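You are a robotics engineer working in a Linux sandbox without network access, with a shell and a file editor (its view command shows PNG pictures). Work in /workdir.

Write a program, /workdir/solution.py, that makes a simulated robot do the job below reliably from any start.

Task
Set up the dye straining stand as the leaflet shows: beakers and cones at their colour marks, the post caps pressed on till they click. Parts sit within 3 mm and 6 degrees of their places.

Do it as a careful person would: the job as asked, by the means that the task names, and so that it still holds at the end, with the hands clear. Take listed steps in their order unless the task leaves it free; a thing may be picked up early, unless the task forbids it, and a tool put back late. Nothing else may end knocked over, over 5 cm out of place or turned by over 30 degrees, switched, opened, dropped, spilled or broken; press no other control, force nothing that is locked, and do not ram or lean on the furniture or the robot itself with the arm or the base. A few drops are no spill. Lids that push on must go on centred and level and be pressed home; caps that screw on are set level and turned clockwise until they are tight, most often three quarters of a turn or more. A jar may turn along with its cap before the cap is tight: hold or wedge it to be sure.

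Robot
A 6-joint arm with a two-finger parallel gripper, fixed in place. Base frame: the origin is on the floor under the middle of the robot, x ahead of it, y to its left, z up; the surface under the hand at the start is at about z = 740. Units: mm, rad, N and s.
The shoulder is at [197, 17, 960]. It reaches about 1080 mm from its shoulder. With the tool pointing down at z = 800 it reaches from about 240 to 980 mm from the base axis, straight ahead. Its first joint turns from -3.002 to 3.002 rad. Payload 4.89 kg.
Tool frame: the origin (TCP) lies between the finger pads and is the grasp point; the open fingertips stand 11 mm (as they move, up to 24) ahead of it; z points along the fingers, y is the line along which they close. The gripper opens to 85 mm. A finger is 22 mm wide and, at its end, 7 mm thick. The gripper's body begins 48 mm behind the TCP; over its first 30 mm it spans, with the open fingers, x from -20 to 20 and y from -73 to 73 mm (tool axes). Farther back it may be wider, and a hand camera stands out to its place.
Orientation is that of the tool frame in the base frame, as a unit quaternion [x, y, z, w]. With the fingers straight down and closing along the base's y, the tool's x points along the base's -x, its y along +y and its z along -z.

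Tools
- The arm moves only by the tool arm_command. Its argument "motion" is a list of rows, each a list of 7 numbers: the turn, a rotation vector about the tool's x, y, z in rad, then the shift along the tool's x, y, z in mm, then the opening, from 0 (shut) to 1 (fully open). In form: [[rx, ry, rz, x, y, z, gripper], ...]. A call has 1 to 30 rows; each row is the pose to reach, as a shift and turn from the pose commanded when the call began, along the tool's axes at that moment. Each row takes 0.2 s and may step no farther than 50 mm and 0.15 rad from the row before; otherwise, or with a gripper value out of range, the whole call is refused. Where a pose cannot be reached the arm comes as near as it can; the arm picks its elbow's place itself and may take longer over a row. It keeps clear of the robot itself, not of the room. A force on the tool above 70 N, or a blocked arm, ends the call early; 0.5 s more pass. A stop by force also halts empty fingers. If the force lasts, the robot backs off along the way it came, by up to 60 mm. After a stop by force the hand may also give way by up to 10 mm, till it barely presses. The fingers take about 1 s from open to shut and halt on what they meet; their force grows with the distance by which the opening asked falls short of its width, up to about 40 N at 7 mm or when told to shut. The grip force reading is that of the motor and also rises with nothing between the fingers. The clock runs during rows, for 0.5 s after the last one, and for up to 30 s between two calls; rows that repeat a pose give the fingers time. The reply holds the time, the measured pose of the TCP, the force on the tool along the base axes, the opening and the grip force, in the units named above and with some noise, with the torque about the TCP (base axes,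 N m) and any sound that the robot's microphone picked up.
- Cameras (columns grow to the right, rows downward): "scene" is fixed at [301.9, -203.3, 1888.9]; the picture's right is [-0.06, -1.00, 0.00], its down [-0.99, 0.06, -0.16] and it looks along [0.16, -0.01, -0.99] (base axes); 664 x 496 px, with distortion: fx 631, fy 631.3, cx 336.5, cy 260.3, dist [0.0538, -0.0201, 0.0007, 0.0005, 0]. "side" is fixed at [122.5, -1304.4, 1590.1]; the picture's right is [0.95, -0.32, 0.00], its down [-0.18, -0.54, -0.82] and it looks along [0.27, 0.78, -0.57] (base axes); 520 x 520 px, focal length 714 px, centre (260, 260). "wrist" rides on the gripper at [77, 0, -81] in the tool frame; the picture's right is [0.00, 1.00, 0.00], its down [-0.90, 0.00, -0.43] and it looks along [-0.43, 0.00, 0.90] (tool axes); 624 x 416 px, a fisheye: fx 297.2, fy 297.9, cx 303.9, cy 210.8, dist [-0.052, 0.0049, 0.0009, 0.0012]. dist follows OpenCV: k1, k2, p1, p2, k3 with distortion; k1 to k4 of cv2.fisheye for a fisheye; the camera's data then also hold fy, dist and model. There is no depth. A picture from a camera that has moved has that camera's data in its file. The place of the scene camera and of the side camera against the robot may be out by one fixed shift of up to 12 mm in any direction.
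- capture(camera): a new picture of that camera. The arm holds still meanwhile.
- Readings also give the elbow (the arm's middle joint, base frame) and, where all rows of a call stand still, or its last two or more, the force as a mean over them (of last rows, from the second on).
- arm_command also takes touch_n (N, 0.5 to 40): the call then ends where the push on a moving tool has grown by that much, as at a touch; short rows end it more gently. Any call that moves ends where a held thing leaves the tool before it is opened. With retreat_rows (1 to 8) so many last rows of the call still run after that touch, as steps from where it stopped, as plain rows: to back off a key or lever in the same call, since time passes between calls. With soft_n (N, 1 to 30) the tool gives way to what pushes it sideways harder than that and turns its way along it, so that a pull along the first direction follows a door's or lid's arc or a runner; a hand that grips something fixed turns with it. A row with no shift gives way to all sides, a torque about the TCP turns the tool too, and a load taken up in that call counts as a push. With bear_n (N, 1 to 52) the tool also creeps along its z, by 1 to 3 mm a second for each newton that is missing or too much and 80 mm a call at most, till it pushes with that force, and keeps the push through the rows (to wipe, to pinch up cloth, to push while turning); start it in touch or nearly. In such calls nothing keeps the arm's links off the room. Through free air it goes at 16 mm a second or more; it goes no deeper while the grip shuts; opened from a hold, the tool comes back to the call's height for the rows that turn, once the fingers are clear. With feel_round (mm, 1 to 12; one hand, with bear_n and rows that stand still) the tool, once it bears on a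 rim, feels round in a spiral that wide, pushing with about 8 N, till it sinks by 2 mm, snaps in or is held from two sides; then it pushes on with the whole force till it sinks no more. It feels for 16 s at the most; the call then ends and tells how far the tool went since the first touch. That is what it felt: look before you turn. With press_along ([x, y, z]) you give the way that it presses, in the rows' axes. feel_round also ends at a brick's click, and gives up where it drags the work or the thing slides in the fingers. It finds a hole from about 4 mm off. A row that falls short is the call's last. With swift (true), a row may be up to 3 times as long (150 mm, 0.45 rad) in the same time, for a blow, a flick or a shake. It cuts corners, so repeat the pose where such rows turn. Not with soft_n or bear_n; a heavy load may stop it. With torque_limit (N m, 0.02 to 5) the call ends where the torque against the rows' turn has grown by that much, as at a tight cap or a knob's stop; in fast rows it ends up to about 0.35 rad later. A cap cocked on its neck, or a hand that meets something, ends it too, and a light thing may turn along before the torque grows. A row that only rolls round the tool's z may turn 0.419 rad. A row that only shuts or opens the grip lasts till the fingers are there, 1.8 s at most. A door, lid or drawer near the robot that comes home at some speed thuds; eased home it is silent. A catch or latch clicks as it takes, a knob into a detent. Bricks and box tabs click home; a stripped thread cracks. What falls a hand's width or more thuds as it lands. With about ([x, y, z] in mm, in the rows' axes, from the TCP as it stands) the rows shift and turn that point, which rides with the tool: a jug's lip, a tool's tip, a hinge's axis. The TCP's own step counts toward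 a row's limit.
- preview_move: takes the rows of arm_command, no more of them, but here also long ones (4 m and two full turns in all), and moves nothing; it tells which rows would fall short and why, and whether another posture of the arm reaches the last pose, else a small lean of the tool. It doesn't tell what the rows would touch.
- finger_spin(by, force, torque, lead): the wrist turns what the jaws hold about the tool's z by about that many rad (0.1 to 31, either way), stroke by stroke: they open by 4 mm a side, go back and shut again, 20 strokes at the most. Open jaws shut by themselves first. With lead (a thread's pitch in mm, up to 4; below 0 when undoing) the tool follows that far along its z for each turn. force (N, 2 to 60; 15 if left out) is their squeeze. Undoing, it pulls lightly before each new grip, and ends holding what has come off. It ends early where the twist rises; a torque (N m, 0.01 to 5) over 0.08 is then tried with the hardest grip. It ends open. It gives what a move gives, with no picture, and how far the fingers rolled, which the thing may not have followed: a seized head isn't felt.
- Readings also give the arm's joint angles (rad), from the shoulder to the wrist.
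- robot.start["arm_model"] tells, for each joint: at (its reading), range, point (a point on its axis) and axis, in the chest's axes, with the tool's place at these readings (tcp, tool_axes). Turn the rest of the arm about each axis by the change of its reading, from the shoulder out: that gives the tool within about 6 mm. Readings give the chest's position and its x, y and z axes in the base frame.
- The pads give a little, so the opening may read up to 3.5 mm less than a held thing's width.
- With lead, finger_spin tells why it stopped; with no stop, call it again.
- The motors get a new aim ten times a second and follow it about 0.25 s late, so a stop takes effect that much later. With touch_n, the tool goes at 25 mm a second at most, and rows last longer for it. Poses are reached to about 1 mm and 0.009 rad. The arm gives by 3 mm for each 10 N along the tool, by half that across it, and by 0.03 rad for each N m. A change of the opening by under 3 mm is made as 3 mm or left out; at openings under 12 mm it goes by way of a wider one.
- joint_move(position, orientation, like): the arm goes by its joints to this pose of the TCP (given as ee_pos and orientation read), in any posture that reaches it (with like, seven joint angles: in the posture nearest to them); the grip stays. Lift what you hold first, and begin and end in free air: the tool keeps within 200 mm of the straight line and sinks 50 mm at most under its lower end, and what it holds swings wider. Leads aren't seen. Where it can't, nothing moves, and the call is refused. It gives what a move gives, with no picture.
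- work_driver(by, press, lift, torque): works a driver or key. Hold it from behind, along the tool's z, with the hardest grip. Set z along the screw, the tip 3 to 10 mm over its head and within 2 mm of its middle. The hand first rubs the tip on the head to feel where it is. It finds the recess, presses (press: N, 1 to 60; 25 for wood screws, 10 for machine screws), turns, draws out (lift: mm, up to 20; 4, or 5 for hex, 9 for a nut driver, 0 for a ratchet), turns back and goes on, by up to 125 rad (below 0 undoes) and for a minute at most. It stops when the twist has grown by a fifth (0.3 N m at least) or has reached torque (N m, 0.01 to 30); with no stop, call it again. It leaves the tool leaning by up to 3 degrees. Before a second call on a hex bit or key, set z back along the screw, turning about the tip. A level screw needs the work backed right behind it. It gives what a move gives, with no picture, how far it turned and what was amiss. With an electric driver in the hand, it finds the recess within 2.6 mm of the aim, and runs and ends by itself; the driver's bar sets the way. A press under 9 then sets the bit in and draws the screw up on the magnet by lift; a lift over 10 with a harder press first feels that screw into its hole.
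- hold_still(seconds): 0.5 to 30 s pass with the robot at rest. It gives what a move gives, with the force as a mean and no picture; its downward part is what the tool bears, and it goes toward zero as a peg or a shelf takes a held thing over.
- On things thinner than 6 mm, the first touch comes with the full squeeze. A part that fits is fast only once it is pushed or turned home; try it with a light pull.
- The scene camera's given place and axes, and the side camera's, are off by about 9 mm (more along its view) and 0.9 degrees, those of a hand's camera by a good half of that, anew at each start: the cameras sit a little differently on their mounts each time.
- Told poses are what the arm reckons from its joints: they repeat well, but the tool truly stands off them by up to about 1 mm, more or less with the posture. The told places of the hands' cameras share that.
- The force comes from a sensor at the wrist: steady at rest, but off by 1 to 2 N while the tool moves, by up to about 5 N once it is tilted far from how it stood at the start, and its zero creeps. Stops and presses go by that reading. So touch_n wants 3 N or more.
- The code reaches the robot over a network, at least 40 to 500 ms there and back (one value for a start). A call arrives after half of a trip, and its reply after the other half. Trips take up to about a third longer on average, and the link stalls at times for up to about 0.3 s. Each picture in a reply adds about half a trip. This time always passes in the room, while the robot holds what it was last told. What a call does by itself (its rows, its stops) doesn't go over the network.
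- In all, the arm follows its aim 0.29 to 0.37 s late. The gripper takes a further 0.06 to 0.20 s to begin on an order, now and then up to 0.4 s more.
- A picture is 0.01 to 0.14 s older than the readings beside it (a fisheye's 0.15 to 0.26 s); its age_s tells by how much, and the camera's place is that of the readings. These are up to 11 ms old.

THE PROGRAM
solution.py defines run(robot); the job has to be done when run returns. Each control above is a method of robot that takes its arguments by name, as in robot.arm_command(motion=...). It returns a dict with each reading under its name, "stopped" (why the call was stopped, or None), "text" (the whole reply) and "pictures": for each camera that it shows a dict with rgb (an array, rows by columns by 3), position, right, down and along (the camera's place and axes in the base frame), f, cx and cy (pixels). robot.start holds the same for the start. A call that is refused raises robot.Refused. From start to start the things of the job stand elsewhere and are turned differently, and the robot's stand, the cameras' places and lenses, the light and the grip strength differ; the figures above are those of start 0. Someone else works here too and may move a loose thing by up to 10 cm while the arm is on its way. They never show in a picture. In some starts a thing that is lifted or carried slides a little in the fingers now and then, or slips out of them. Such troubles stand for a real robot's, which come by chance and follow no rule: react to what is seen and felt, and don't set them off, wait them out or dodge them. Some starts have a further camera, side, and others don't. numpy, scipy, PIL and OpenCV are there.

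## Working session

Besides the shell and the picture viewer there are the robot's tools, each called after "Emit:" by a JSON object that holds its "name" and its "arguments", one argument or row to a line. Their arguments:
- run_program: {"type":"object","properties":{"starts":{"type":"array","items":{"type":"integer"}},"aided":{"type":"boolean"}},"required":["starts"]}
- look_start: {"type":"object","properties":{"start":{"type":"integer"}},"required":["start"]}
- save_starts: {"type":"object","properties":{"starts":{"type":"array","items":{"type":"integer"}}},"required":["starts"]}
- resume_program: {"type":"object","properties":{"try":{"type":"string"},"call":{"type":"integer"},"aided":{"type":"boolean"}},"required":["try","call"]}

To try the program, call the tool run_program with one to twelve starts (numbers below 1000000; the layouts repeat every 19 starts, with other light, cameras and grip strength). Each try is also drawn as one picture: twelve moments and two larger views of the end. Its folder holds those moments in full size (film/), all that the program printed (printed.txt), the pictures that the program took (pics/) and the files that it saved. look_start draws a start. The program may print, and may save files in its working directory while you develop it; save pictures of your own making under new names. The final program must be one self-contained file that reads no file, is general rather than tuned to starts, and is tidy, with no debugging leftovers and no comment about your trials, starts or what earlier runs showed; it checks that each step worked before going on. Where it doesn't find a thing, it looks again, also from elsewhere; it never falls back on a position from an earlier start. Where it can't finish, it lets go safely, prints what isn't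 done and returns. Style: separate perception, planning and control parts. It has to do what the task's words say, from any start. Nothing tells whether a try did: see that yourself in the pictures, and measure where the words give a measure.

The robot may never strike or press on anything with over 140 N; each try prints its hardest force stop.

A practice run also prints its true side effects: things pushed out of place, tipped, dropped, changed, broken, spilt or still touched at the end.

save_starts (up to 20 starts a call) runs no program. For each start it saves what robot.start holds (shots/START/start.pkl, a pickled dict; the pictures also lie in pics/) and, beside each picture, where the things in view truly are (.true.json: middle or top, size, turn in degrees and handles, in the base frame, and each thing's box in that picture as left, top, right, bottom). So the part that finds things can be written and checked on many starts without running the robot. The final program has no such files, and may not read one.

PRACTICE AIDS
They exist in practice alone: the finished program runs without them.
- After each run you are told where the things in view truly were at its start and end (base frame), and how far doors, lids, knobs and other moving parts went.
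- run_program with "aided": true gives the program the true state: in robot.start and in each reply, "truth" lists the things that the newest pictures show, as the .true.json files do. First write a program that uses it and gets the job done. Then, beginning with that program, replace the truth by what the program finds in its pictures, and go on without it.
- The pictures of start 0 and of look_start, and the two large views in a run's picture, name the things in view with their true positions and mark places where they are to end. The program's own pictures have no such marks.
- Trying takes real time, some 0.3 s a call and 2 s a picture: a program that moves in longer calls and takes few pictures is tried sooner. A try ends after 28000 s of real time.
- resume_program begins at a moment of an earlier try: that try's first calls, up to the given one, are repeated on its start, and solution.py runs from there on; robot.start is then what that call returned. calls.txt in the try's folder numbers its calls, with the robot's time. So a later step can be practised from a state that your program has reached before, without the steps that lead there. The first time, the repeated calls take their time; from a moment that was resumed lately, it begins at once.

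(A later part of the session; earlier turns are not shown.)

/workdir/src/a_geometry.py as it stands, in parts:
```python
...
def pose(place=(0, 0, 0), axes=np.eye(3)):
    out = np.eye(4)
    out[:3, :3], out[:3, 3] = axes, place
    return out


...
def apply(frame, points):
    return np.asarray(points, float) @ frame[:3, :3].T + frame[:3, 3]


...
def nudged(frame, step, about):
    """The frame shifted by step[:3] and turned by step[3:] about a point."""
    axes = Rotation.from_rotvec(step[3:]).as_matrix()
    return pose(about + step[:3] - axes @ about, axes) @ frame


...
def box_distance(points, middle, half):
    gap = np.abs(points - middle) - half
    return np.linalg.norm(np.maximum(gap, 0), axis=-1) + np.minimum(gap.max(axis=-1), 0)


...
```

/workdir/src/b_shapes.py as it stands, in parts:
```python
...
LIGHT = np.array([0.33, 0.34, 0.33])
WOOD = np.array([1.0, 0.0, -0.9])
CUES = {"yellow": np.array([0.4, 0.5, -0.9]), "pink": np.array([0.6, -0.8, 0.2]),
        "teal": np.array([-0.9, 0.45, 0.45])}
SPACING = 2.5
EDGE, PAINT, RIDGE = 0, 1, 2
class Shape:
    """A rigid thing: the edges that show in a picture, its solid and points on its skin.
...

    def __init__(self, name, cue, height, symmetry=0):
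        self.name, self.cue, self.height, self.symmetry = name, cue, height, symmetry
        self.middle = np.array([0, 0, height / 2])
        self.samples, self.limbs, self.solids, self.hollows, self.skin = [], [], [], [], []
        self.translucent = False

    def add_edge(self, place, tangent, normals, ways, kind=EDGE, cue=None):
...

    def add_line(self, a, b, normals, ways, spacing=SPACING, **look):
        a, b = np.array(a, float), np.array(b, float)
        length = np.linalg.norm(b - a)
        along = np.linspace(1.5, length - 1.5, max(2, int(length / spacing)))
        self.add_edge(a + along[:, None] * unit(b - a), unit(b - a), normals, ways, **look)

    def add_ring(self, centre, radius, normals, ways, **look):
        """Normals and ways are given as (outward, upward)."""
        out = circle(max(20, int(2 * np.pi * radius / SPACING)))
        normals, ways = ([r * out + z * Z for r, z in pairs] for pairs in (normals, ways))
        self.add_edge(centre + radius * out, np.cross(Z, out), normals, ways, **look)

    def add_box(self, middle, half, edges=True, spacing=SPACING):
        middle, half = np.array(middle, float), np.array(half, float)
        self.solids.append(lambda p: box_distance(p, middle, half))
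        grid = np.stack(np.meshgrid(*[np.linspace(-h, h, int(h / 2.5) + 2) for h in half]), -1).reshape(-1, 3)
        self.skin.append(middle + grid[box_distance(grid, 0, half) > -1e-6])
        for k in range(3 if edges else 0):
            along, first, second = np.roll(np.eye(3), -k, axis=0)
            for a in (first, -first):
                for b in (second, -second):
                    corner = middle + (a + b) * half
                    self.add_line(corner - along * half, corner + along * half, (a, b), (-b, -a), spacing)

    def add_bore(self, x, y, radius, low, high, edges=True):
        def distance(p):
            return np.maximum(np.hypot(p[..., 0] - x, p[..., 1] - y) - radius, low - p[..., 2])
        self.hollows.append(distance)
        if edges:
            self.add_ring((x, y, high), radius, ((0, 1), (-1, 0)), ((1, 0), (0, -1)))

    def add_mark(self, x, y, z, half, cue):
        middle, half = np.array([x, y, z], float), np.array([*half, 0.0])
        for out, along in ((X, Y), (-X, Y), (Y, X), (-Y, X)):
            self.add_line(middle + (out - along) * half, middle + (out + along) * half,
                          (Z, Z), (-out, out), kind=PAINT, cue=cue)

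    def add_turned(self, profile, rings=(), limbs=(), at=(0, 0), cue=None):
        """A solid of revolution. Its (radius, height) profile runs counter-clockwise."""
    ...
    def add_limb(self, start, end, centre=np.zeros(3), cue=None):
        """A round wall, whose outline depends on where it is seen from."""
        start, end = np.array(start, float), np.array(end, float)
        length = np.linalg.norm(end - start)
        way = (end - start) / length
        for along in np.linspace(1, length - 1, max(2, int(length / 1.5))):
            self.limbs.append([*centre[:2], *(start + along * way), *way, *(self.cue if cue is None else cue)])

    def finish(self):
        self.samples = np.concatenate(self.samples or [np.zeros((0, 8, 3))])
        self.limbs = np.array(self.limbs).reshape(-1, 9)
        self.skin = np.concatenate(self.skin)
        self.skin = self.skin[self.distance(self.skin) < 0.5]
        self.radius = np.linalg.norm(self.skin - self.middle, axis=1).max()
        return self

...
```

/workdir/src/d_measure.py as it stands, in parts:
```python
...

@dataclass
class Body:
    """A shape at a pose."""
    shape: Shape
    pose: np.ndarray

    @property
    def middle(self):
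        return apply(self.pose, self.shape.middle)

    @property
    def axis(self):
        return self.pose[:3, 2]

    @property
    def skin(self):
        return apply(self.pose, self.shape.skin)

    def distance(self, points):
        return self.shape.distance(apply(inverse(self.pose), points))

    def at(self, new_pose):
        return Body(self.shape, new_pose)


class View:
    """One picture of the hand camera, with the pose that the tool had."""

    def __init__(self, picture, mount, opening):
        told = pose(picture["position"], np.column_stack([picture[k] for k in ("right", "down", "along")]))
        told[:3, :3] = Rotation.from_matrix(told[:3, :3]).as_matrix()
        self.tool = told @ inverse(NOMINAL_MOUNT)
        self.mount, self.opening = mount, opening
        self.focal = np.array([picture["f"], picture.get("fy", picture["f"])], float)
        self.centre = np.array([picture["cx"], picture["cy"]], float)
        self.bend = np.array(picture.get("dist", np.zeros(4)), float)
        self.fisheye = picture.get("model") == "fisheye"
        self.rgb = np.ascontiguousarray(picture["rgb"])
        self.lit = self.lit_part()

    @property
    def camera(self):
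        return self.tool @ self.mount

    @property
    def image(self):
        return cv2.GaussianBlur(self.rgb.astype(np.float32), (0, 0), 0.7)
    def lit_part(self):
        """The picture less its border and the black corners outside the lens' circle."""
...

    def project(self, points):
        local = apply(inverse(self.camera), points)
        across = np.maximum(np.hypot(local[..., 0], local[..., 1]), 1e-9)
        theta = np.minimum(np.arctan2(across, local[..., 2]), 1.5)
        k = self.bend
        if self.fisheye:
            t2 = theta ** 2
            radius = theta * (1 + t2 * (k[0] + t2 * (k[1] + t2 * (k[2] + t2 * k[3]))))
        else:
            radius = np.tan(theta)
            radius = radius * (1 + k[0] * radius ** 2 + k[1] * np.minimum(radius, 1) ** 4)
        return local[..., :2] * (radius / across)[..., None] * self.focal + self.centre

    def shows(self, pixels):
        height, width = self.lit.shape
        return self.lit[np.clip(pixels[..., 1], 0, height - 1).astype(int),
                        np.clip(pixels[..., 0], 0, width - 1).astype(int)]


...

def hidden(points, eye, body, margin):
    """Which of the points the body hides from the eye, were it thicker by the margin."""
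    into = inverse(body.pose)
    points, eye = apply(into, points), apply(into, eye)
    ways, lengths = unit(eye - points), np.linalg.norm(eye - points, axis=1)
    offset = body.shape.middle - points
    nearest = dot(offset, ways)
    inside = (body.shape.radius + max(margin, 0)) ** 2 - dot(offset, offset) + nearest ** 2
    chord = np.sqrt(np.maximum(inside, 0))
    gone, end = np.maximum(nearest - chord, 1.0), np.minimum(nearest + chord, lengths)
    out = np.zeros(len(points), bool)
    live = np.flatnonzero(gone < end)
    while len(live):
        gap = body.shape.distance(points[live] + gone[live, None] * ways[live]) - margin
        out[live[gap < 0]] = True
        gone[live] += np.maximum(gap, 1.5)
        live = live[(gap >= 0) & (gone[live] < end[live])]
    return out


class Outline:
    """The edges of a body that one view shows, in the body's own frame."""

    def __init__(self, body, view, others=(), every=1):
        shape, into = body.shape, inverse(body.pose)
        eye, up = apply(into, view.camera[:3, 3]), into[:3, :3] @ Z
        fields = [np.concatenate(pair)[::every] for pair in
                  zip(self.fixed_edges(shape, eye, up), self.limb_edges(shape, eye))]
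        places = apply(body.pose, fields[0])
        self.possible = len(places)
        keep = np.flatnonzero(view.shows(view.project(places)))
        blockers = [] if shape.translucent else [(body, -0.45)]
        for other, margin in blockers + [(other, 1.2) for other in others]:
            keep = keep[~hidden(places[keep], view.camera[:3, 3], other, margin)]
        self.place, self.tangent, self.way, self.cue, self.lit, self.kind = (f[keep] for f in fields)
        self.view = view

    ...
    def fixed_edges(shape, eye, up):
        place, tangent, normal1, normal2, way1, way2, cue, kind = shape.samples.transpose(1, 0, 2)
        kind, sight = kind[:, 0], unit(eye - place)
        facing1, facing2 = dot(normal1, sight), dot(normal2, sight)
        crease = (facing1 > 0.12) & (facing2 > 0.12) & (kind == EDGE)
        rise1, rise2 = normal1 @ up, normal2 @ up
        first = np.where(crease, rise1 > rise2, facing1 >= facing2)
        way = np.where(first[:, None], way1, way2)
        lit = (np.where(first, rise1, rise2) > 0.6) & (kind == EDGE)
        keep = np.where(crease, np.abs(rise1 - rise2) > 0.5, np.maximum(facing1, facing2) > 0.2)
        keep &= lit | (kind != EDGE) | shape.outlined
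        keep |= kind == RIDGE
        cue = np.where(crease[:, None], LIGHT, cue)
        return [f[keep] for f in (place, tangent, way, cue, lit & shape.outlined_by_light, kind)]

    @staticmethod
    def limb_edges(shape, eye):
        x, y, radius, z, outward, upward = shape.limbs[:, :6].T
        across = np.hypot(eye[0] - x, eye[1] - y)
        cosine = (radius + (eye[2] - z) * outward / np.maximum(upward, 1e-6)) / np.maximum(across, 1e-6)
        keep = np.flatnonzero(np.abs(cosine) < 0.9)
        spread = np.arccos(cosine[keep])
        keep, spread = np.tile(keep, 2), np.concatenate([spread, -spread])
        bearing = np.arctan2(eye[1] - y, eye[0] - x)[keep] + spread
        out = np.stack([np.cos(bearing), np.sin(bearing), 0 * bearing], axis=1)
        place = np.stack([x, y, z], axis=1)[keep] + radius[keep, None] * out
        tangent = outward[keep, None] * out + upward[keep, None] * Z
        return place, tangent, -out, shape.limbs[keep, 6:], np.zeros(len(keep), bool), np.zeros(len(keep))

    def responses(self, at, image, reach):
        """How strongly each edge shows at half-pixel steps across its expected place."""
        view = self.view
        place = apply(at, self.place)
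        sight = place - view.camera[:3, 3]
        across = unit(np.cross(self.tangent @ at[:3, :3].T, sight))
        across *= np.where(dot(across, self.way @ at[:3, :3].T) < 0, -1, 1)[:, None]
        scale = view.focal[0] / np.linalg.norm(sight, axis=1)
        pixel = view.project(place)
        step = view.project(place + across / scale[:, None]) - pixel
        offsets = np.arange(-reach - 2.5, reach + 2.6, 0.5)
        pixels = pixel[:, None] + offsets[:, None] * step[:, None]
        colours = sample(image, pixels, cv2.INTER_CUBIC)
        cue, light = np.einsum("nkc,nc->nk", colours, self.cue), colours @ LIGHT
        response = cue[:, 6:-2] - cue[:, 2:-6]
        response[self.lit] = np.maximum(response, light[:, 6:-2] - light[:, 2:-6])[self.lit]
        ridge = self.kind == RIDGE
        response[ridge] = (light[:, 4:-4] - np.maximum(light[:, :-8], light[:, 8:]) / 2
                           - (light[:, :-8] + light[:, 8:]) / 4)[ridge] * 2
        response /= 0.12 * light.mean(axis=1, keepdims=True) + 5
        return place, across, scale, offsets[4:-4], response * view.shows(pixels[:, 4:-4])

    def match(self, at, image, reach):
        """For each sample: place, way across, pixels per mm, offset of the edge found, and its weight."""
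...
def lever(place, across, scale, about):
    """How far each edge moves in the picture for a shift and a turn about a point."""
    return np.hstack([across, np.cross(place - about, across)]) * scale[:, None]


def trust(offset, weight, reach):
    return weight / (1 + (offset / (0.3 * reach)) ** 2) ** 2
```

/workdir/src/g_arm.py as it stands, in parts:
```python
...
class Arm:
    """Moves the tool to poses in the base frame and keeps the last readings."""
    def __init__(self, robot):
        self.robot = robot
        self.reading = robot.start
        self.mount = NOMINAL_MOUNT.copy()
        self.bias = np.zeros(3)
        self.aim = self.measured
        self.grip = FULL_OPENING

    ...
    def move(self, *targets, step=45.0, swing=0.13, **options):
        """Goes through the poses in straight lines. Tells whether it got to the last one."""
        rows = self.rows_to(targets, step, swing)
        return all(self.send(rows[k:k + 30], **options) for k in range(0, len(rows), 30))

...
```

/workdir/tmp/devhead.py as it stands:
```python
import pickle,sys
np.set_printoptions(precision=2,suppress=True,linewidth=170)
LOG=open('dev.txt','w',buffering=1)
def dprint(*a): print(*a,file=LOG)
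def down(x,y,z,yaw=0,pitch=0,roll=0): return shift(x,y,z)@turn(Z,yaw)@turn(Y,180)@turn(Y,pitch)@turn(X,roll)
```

View /workdir/tmp/a.png

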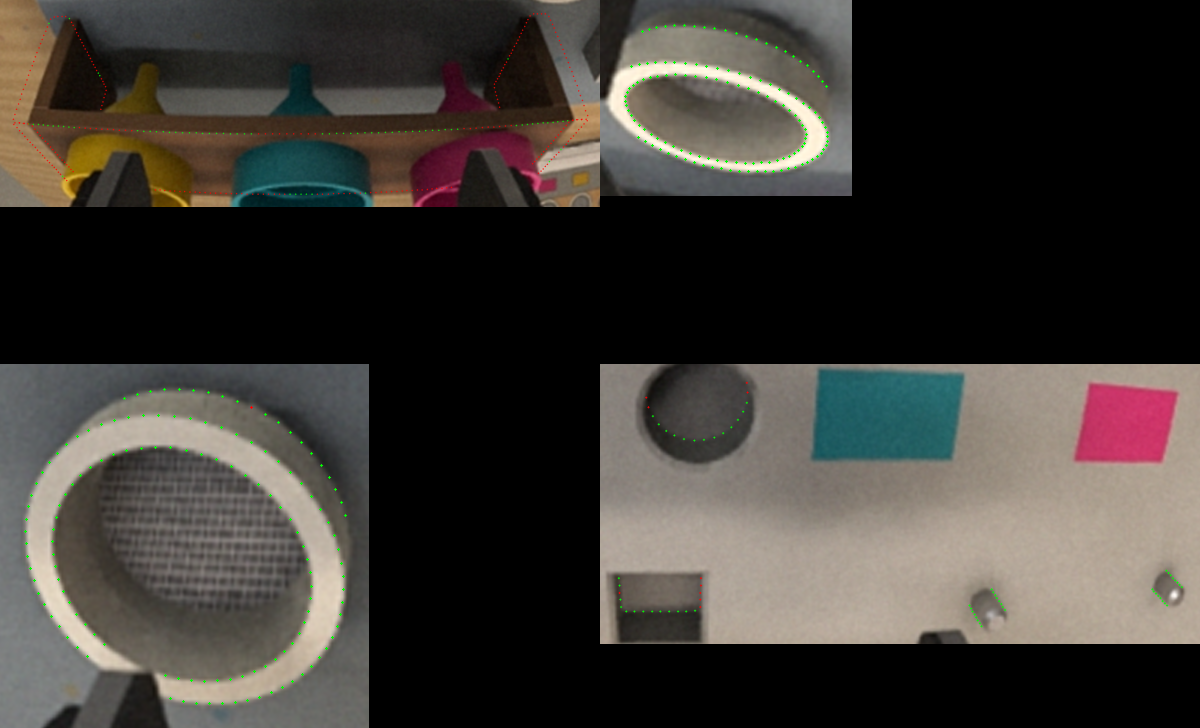

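```bash
cd /workdir; python3 - <<'E'
s=open('src/b_shapes.py').read()
s=s.replace('''    def __init__(self, name, cue, height, symmetry=0):
        self.name, self.cue, self.height, self.symmetry = name, cue, height, symmetry
        self.middle = np.array([0, 0, height / 2])
        self.samples, self.limbs, self.solids, self.hollows, self.skin = [], [], [], [], []
        self.translucent = False
''','''    def __init__(self, name, cue, height, symmetry=0, top=1, wall=None, contrast=0.2, translucent=False):
        """Symmetry counts the like turns about z (0: round). Top and wall say whether these
        faces are lighter (1) or darker (-1) than the ground; with no wall, only tops give edges."""
        self.name, self.cue, self.height, self.symmetry = name, cue, height, symmetry
        self.top, self.wall, self.contrast, self.translucent = top, wall, contrast, translucent
        self.middle = np.array([0, 0, height / 2])
        self.samples, self.limbs, self.solids, self.hollows, self.skin = [], [], [], [], []
''')
open('src/b_shapes.py','w').write(s)
s=open('src/d_measure.py').read()
s=s.replace('''        keep &= lit | (kind != EDGE) | shape.outlined
        keep |= kind == RIDGE
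        cue = np.where(crease[:, None], LIGHT, cue)
        return [f[keep] for f in (place, tangent, way, cue, lit & shape.outlined_by_light, kind)]
''','''        keep &= lit | (kind != EDGE) | (shape.wall is not None)
        keep |= kind == RIDGE
        cue = np.where((crease | (kind == RIDGE))[:, None], LIGHT, cue)
        shade = np.where(lit, shape.top, shape.wall or 0) * (kind == EDGE) * ~crease
        return [f[keep] for f in (place, tangent, way, cue, shade, kind, crease)]
''')
s=s.replace('''        return place, tangent, -out, shape.limbs[keep, 6:], np.zeros(len(keep), bool), np.zeros(len(keep))
''','''        none = np.zeros(len(keep))
        return place, tangent, -out, shape.limbs[keep, 6:], none + (shape.wall or 0), none, none > 0
''')
s=s.replace('''        response[self.lit] = np.maximum(response, light[:, 6:-2] - light[:, 2:-6])[self.lit]
''','''        response = np.maximum(response, self.shade[:, None] * (light[:, 6:-2] - light[:, 2:-6]))
''')
s=s.replace("self.place, self.tangent, self.way, self.cue, self.lit, self.kind = (f[keep] for f in fields)","self.place, self.tangent, self.way, self.cue, self.shade, self.kind, self.crease = (f[keep] for f in fields)")
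s=s.replace('''    def __init__(self, body, view, others=(), every=1):''','''    def __init__(self, body, view, others=(), most=400):''')
s=s.replace('''        fields = [np.concatenate(pair)[::every] for pair in
                  zip(self.fixed_edges(shape, eye, up), self.limb_edges(shape, eye))]
        places = apply(body.pose, fields[0])
        self.possible = len(places)
        keep = np.flatnonzero(view.shows(view.project(places)))
''','''        fields = [np.concatenate(pair) for pair in zip(self.fixed_edges(shape, eye, up), self.limb_edges(shape, eye))]
        places = apply(body.pose, fields[0])
        keep = np.flatnonzero(view.shows(view.project(places)))
        keep = keep[thinned(len(keep), most)]
''')
s=s.replace('''        self.lit = self.lit_part()
''','''        self.free = self.lit_part() & ~self.hand_part()
''')
s=s.replace('''    def project(self, points):''','''    def hand_part(self):
        mask = np.zeros(self.rgb.shape[:2], np.uint8)
        for middle, half in finger_boxes(self.opening) + [PALM]:
            pixels = self.project(apply(self.tool, middle + (half + 1.2) * BOX_OUTLINE))
            cv2.fillConvexPoly(mask, cv2.convexHull(np.round(pixels).astype(np.int32)), 1)
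        return mask > 0

    def project(self, points):''')
s=s.replace('''        height, width = self.lit.shape
        return self.lit[np.clip(pixels[..., 1], 0, height - 1).astype(int),
                        np.clip(pixels[..., 0], 0, width - 1).astype(int)]''','''        height, width = self.free.shape
        return self.free[np.clip(pixels[..., 1], 0, height - 1).astype(int),
                         np.clip(pixels[..., 0], 0, width - 1).astype(int)]''')
s=s.replace('''        self.free = self.lit_part() & ~self.hand_part()

''','''        self.lit = self.lit_part()
        self.set_mount(mount)

    def set_mount(self, mount):
        self.mount = mount
        self.free = self.lit & ~self.hand_part()

''').replace("        self.mount, self.opening = mount, opening\n","        self.opening = opening\n")
s+='''
@dataclass
class Sighting:
    """A fitted body, the share of its visible edges that were found, and their number."""
    body: Body
    support: float
    count: int


def fit(body, views, others=(), shifts=(20, 20, 20), turns=(20, 20, 20), reaches=(7, 4, 2, 2), axes=np.eye(3)):
    """Moves the body till its edges lie on those of the pictures.

    Shifts (mm) and turns (degrees) say how far it may be off along the given axes.
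    """
    images = [view.image for view in views]
    frame = np.kron(np.eye(2), axes)
    prior = frame @ np.diag(1 / np.concatenate([shifts, np.radians(turns)]) ** 2) @ frame.T
    moved = np.zeros(6)
    for reach in reaches:
        outlines = [Outline(body, view, others) for view in views]
        for _ in range(2):
            normal, pull, hits, count = prior.copy(), -prior @ moved, 0.0, 0
            for outline, image in zip(outlines, images):
                if len(outline.place) < 4:
                    continue
                place, across, scale, offset, weight = outline.match(body.pose, image, reach)
                rows, trusted = lever(place, across, scale, body.middle), trust(offset, weight, max(reach, 3))
                normal += rows.T @ (rows * trusted[:, None])
                pull += rows.T @ (trusted * offset)
                hits, count = hits + np.sum(weight / (1 + offset ** 4)), count + len(offset)
            step = np.linalg.solve(normal, pull)
            moved += step
            body = body.at(nudged(body.pose, step, body.middle))
    return Sighting(body, hits / (count + 5), count)


def calibrate(base, views):
    """Finds the camera's true seat on the hand, together with the base's pose."""
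    mount, images = views[0].mount, [view.image for view in views]
    prior = np.diag(np.concatenate([np.full(6, 1e-3), np.full(3, 0.1), np.full(3, 1e3)]))
    for reach in (14, 10, 7, 5, 3, 2, 2):
        outlines = [Outline(base, view) for view in views]
        for _ in range(2):
            normal, pull = prior.copy(), np.zeros(12)
            for view, outline, image in zip(views, outlines, images):
                if len(outline.place) < 4:
                    continue
                place, across, scale, offset, weight = outline.match(base.pose, image, reach)
                own = lever(place, across, scale, view.camera[:3, 3]) @ np.kron(np.eye(2), view.tool[:3, :3])
                rows = np.hstack([lever(place, across, scale, base.middle), -own])
                trusted = trust(offset, weight, max(reach, 3))
                normal += rows.T @ (rows * trusted[:, None])
                pull += rows.T @ (trusted * offset)
            step = np.linalg.solve(normal, pull)
            base = base.at(nudged(base.pose, step[:6], base.middle))
            mount = nudged(mount, step[6:], mount[:3, 3])
            for view in views:
                view.set_mount(mount)
    return mount, base

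'''
s=s.replace('''def hidden(points''','''def thinned(count, most):
    return np.linspace(0, count - 1, min(count, most)).astype(int)


def hidden(points''')
open('src/d_measure.py','w').write(s)
E
cat > src/c_kit.py <<'E'

COLOURS = ("yellow", "pink", "teal")
MAT_HALF, MAT_HEIGHT = np.array([432.0, 148.0]), 9.0
DECK, SOCKET_FLOOR, ROW, MARK_ROW = 22.0, 6.0, 18.0, -36.0
PITCH, POST_REACH, RECESS_REACH = 74.0, 128.0, 118.0
SLAB, POST_SHOULDER, COLLAR, RACK_TOP = 12.0, 110.0, 52.5, 58.5


def make_mat():
    shape = Shape("mat", -WOOD, MAT_HEIGHT, symmetry=2)
    shape.add_box((0, 0, MAT_HEIGHT / 2), (*MAT_HALF, MAT_HEIGHT / 2), edges=False, mesh=40)
    shape.add_mark(0, 0, MAT_HEIGHT, MAT_HALF, -WOOD)
    return shape.finish()


def make_rack():
    shape = Shape("rack", WOOD, RACK_TOP, symmetry=2)
    shape.add_box((0, 0, RACK_TOP - 4), (113, 31, 4), edges=False)
    for side in (-1, 1):
        shape.add_box((side * 108, 0, RACK_TOP / 2), (5, 31, RACK_TOP / 2), edges=False)
    for k in (-1, 0, 1):
        shape.add_bore(k * PITCH, 0, 25, 0, RACK_TOP, edges=False)
    return shape.finish()


def make_base():
    shape = Shape("base", LIGHT, DECK, symmetry=1)
    shape.add_box((0, 0, DECK / 2), (150, 60, DECK / 2))
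    for k, colour in enumerate(COLOURS):
        shape.add_mark((k - 1) * PITCH, MARK_ROW, DECK + 0.25, (17.9, 10.9), CUES[colour])
    shape.add_bore(RECESS_REACH, MARK_ROW, 12.5, SOCKET_FLOOR, DECK, edges=False)
    for side in (-1, 1):
        shape.add_turned([(0, DECK), (4, DECK), (4, 33), (0, 33)], at=(side * PITCH / 2, ROW))
        middle = np.array([side * POST_REACH, ROW, DECK])
        shape.hollows.append(lambda p, m=middle: box_distance(p, m, (11.5, 11.5, DECK - SOCKET_FLOOR)))
    return shape.finish()


def make_slab(name, cue, half_length, hole_radius, pin_reach, pin_radius):
    shape = Shape(name, cue, SLAB, symmetry=2)
    shape.add_box((0, 0, SLAB / 2), (half_length, 29, SLAB / 2))
    for k in (-1, 0, 1):
        shape.add_bore(k * PITCH, 0, hole_radius, -SLAB, SLAB)
    for side in (-1, 1):
        shape.add_bore(side * pin_reach, 0, pin_radius, -SLAB, SLAB)
    return shape.finish()


def make_post():
    shape = Shape("post", WOOD, 134, symmetry=4, top=0, wall=-1)
    shape.add_box((0, 0, POST_SHOULDER / 2), (11, 11, POST_SHOULDER / 2))
    shape.add_turned([(0, 109), (4.8, 109), (4.8, 132.5), (3.6, 134), (0, 134)], limbs=(1,), cue=-WOOD)
    return shape.finish()


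def make_beaker(colour):
    shape = Shape(colour + " beaker", CUES[colour], 58, contrast=0.3, translucent=True)
    shape.add_turned([(0, 0), (24, 0), (24, 58), (22.5, 58), (22.5, 2), (0, 2)])
    for height, way in ((31, 1), (50, -1)):
        shape.add_ring((0, 0, height), 24.2, ((1, 0), (1, 0)), ((0, way), (0, -way)), kind=PAINT)
    shape.add_limb((24.1, 31), (24.1, 50))
    shape.add_ring((0, 0, 57.8), 23.4, ((0, 1), (0, 1)), ((1, 0), (1, 0)), kind=RIDGE)
    return shape.finish()


def make_cone(colour):
    shape = Shape(colour + " cone", CUES[colour], 69, top=0, wall=0, contrast=0.4)
    shape.add_turned([(2, 0), (4, 0), (4, 16), (23.5, 42), (23.5, COLLAR), (28.1, COLLAR), (28.1, 69), (25, 69),
                      (25, 55), (20.4, 55), (20.4, 43), (2, 18)], rings=(5, 6, 7, 9), limbs=(5,))
    return shape.finish()


def make_sieve():
    shape = Shape("sieve", LIGHT, 21, contrast=0.3)
    shape.add_turned([(0, 0), (24.5, 0), (24.5, 10), (28.1, 10), (28.1, 21), (22.8, 21), (22.8, 2), (0, 2)],
                     rings=(4, 5))
    return shape.finish()


def make_cap():
    shape = Shape("cap", -LIGHT, 18, top=0, wall=0, contrast=0.4)
    shape.add_turned([(5.5, 0), (10.9, 0), (10.9, 15), (8.3, 18), (0, 18), (0, 13), (5.5, 13)],
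                     rings=(0, 1, 2, 3), limbs=(1,))
    return shape.finish()


def make_pestle():
    shape = Shape("pestle", -LIGHT, 92, top=0, wall=0, contrast=0.35)
    shape.add_turned([(0, 0), (9.7, 0), (11.8, 2), (11.8, 22), (6.8, 36.5), (8.2, 88), (5.3, 92), (0, 92)],
                     rings=(1, 2, 5), limbs=(2, 3, 4))
    return shape.finish()


MAT, RACK, BASE, POST = make_mat(), make_rack(), make_base(), make_post()
PLATE = make_slab("well plate", LIGHT, 106.2, 24.7, PITCH / 2, 4.5)
BRIDGE = make_slab("bridge", 0.7 * WOOD, 145.2, 24.3, POST_REACH, 5.4)
BEAKERS = {colour: make_beaker(colour) for colour in COLOURS}
CONES = {colour: make_cone(colour) for colour in COLOURS}
SIEVE, CAP, PESTLE = make_sieve(), make_cap(), make_pestle()

# The hand as boxes (middle, half size) in the tool frame.

PAD_HALF_WIDTH = 11.0
BOX_OUTLINE = np.array([p for p in np.ndindex(3, 3, 3) if p.count(1) <= 1]) - 1.0


def span(x, y, z):
    ends = np.array([x, y, z], float)
    return ends.mean(axis=1), np.abs(ends[:, 1] - ends[:, 0]) / 2


PALM = span((-20, 20), (-45, 45), (-80, -55))
HAND_BODY = [PALM, span((-39, 39), (-39, 39), (-150, -76)), span((-46, 46), (-46, 46), (-240, -140)),
             span((62, 104), (-20, 20), (-116, -74)), span((35, 70), (-10, 10), (-135, -95)),
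             span((-64, -35), (-22, 22), (-140, -92))]


def fingertip(opening):
    """How far the fingertips stand ahead of the TCP."""
    return np.sqrt(57 ** 2 - (opening / 2 - 6) ** 2) - 32.8


def finger_boxes(opening):
    inner, tip, boxes = opening / 2, fingertip(opening), []
    knuckle, elbow = 62 + 0.13 * opening, inner + 32
    for side in (-1, 1):
        for half_width, ys, zs in ((PAD_HALF_WIDTH, (inner, inner + 7.5), (tip - 38, tip)),
                                   (8, (inner + 7, inner + 13.5), (tip - 45, tip - 8)),
                                   (19.5, (inner, elbow), (tip - 55, tip - 38)),
                                   (19.5, (inner * 0.6, (elbow + knuckle) / 2), (tip - 72, tip - 50)),
                                   (19.5, (inner * 0.3, knuckle), (-95, tip - 64))):
            boxes.append(span((-half_width, half_width), side * np.array(ys), zs))
    return boxes

E
python3 - <<'E'
s=open('/workdir/src/b_shapes.py').read()
s=s.replace("def add_box(self, middle, half, edges=True, spacing=SPACING):","def add_box(self, middle, half, edges=True, mesh=5.0):").replace("int(h / 2.5) + 2","int(2 * h / mesh) + 2").replace("(-b, -a), spacing)","(-b, -a))").replace("ways, spacing=SPACING, **look","ways, **look").replace("int(length / spacing)","int(length / SPACING)")
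open('/workdir/src/b_shapes.py','w').write(s)
E
cat > tmp/explore3.py <<'E'
def run(robot):
    a=Arm(robot); log=[]
    T={}
    for t in robot.start['truth']: T.setdefault(t['name'],[]).append(np.array(t['centre']))
    def shot(p,tag):
        ok=a.move(p); time.sleep(.3)
        o=robot.capture(camera='wrist')
        log.append(dict(tag=tag,pic=o['pictures']['wrist'],opening=a.opening,aim=a.aim,reading=a.reading,ok=ok))
    x,y=T['stand base'][0][:2]
    a.move(down(*a.aim[:2,3],1070))
    shot(down(450,-290,1070),'first')
    for yaw,pitch in ((0,-18),(0,25),(80,0),(-90,0)): shot(down(x,y,920,yaw,pitch),'calib')
    a.move(down(x,y,1000))
    for dy in (-340,-115,115,340): shot(down(x-45,y+dy,1010,0,5),'survey')
    pickle.dump(log,open('log.pkl','wb'))
E
cat src/a_geometry.py src/b_shapes.py src/c_kit.py src/d_measure.py src/g_arm.py tmp/devhead.py tmp/explore3.py > solution.py; time python3 -c "
import runpy; g=runpy.run_path('solution.py'); print([(g[k].name,len(g[k].skin),len(g[k].samples)) for k in 'MAT RACK BASE POST PLATE BRIDGE SIEVE CAP PESTLE'.split()])"
```

```text
[('mat', 414, 926), ('rack', 1886, 0), ('base', 3952, 836), ('post', 584, 240), ('well plate', 908, 670), ('bridge', 1392, 795), ('sieve', 751, 127), ('cap', 168, 94), ('pestle', 367, 73)]
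real	0m0.658s
user	0m0.543s
sys	0m0.107s
```

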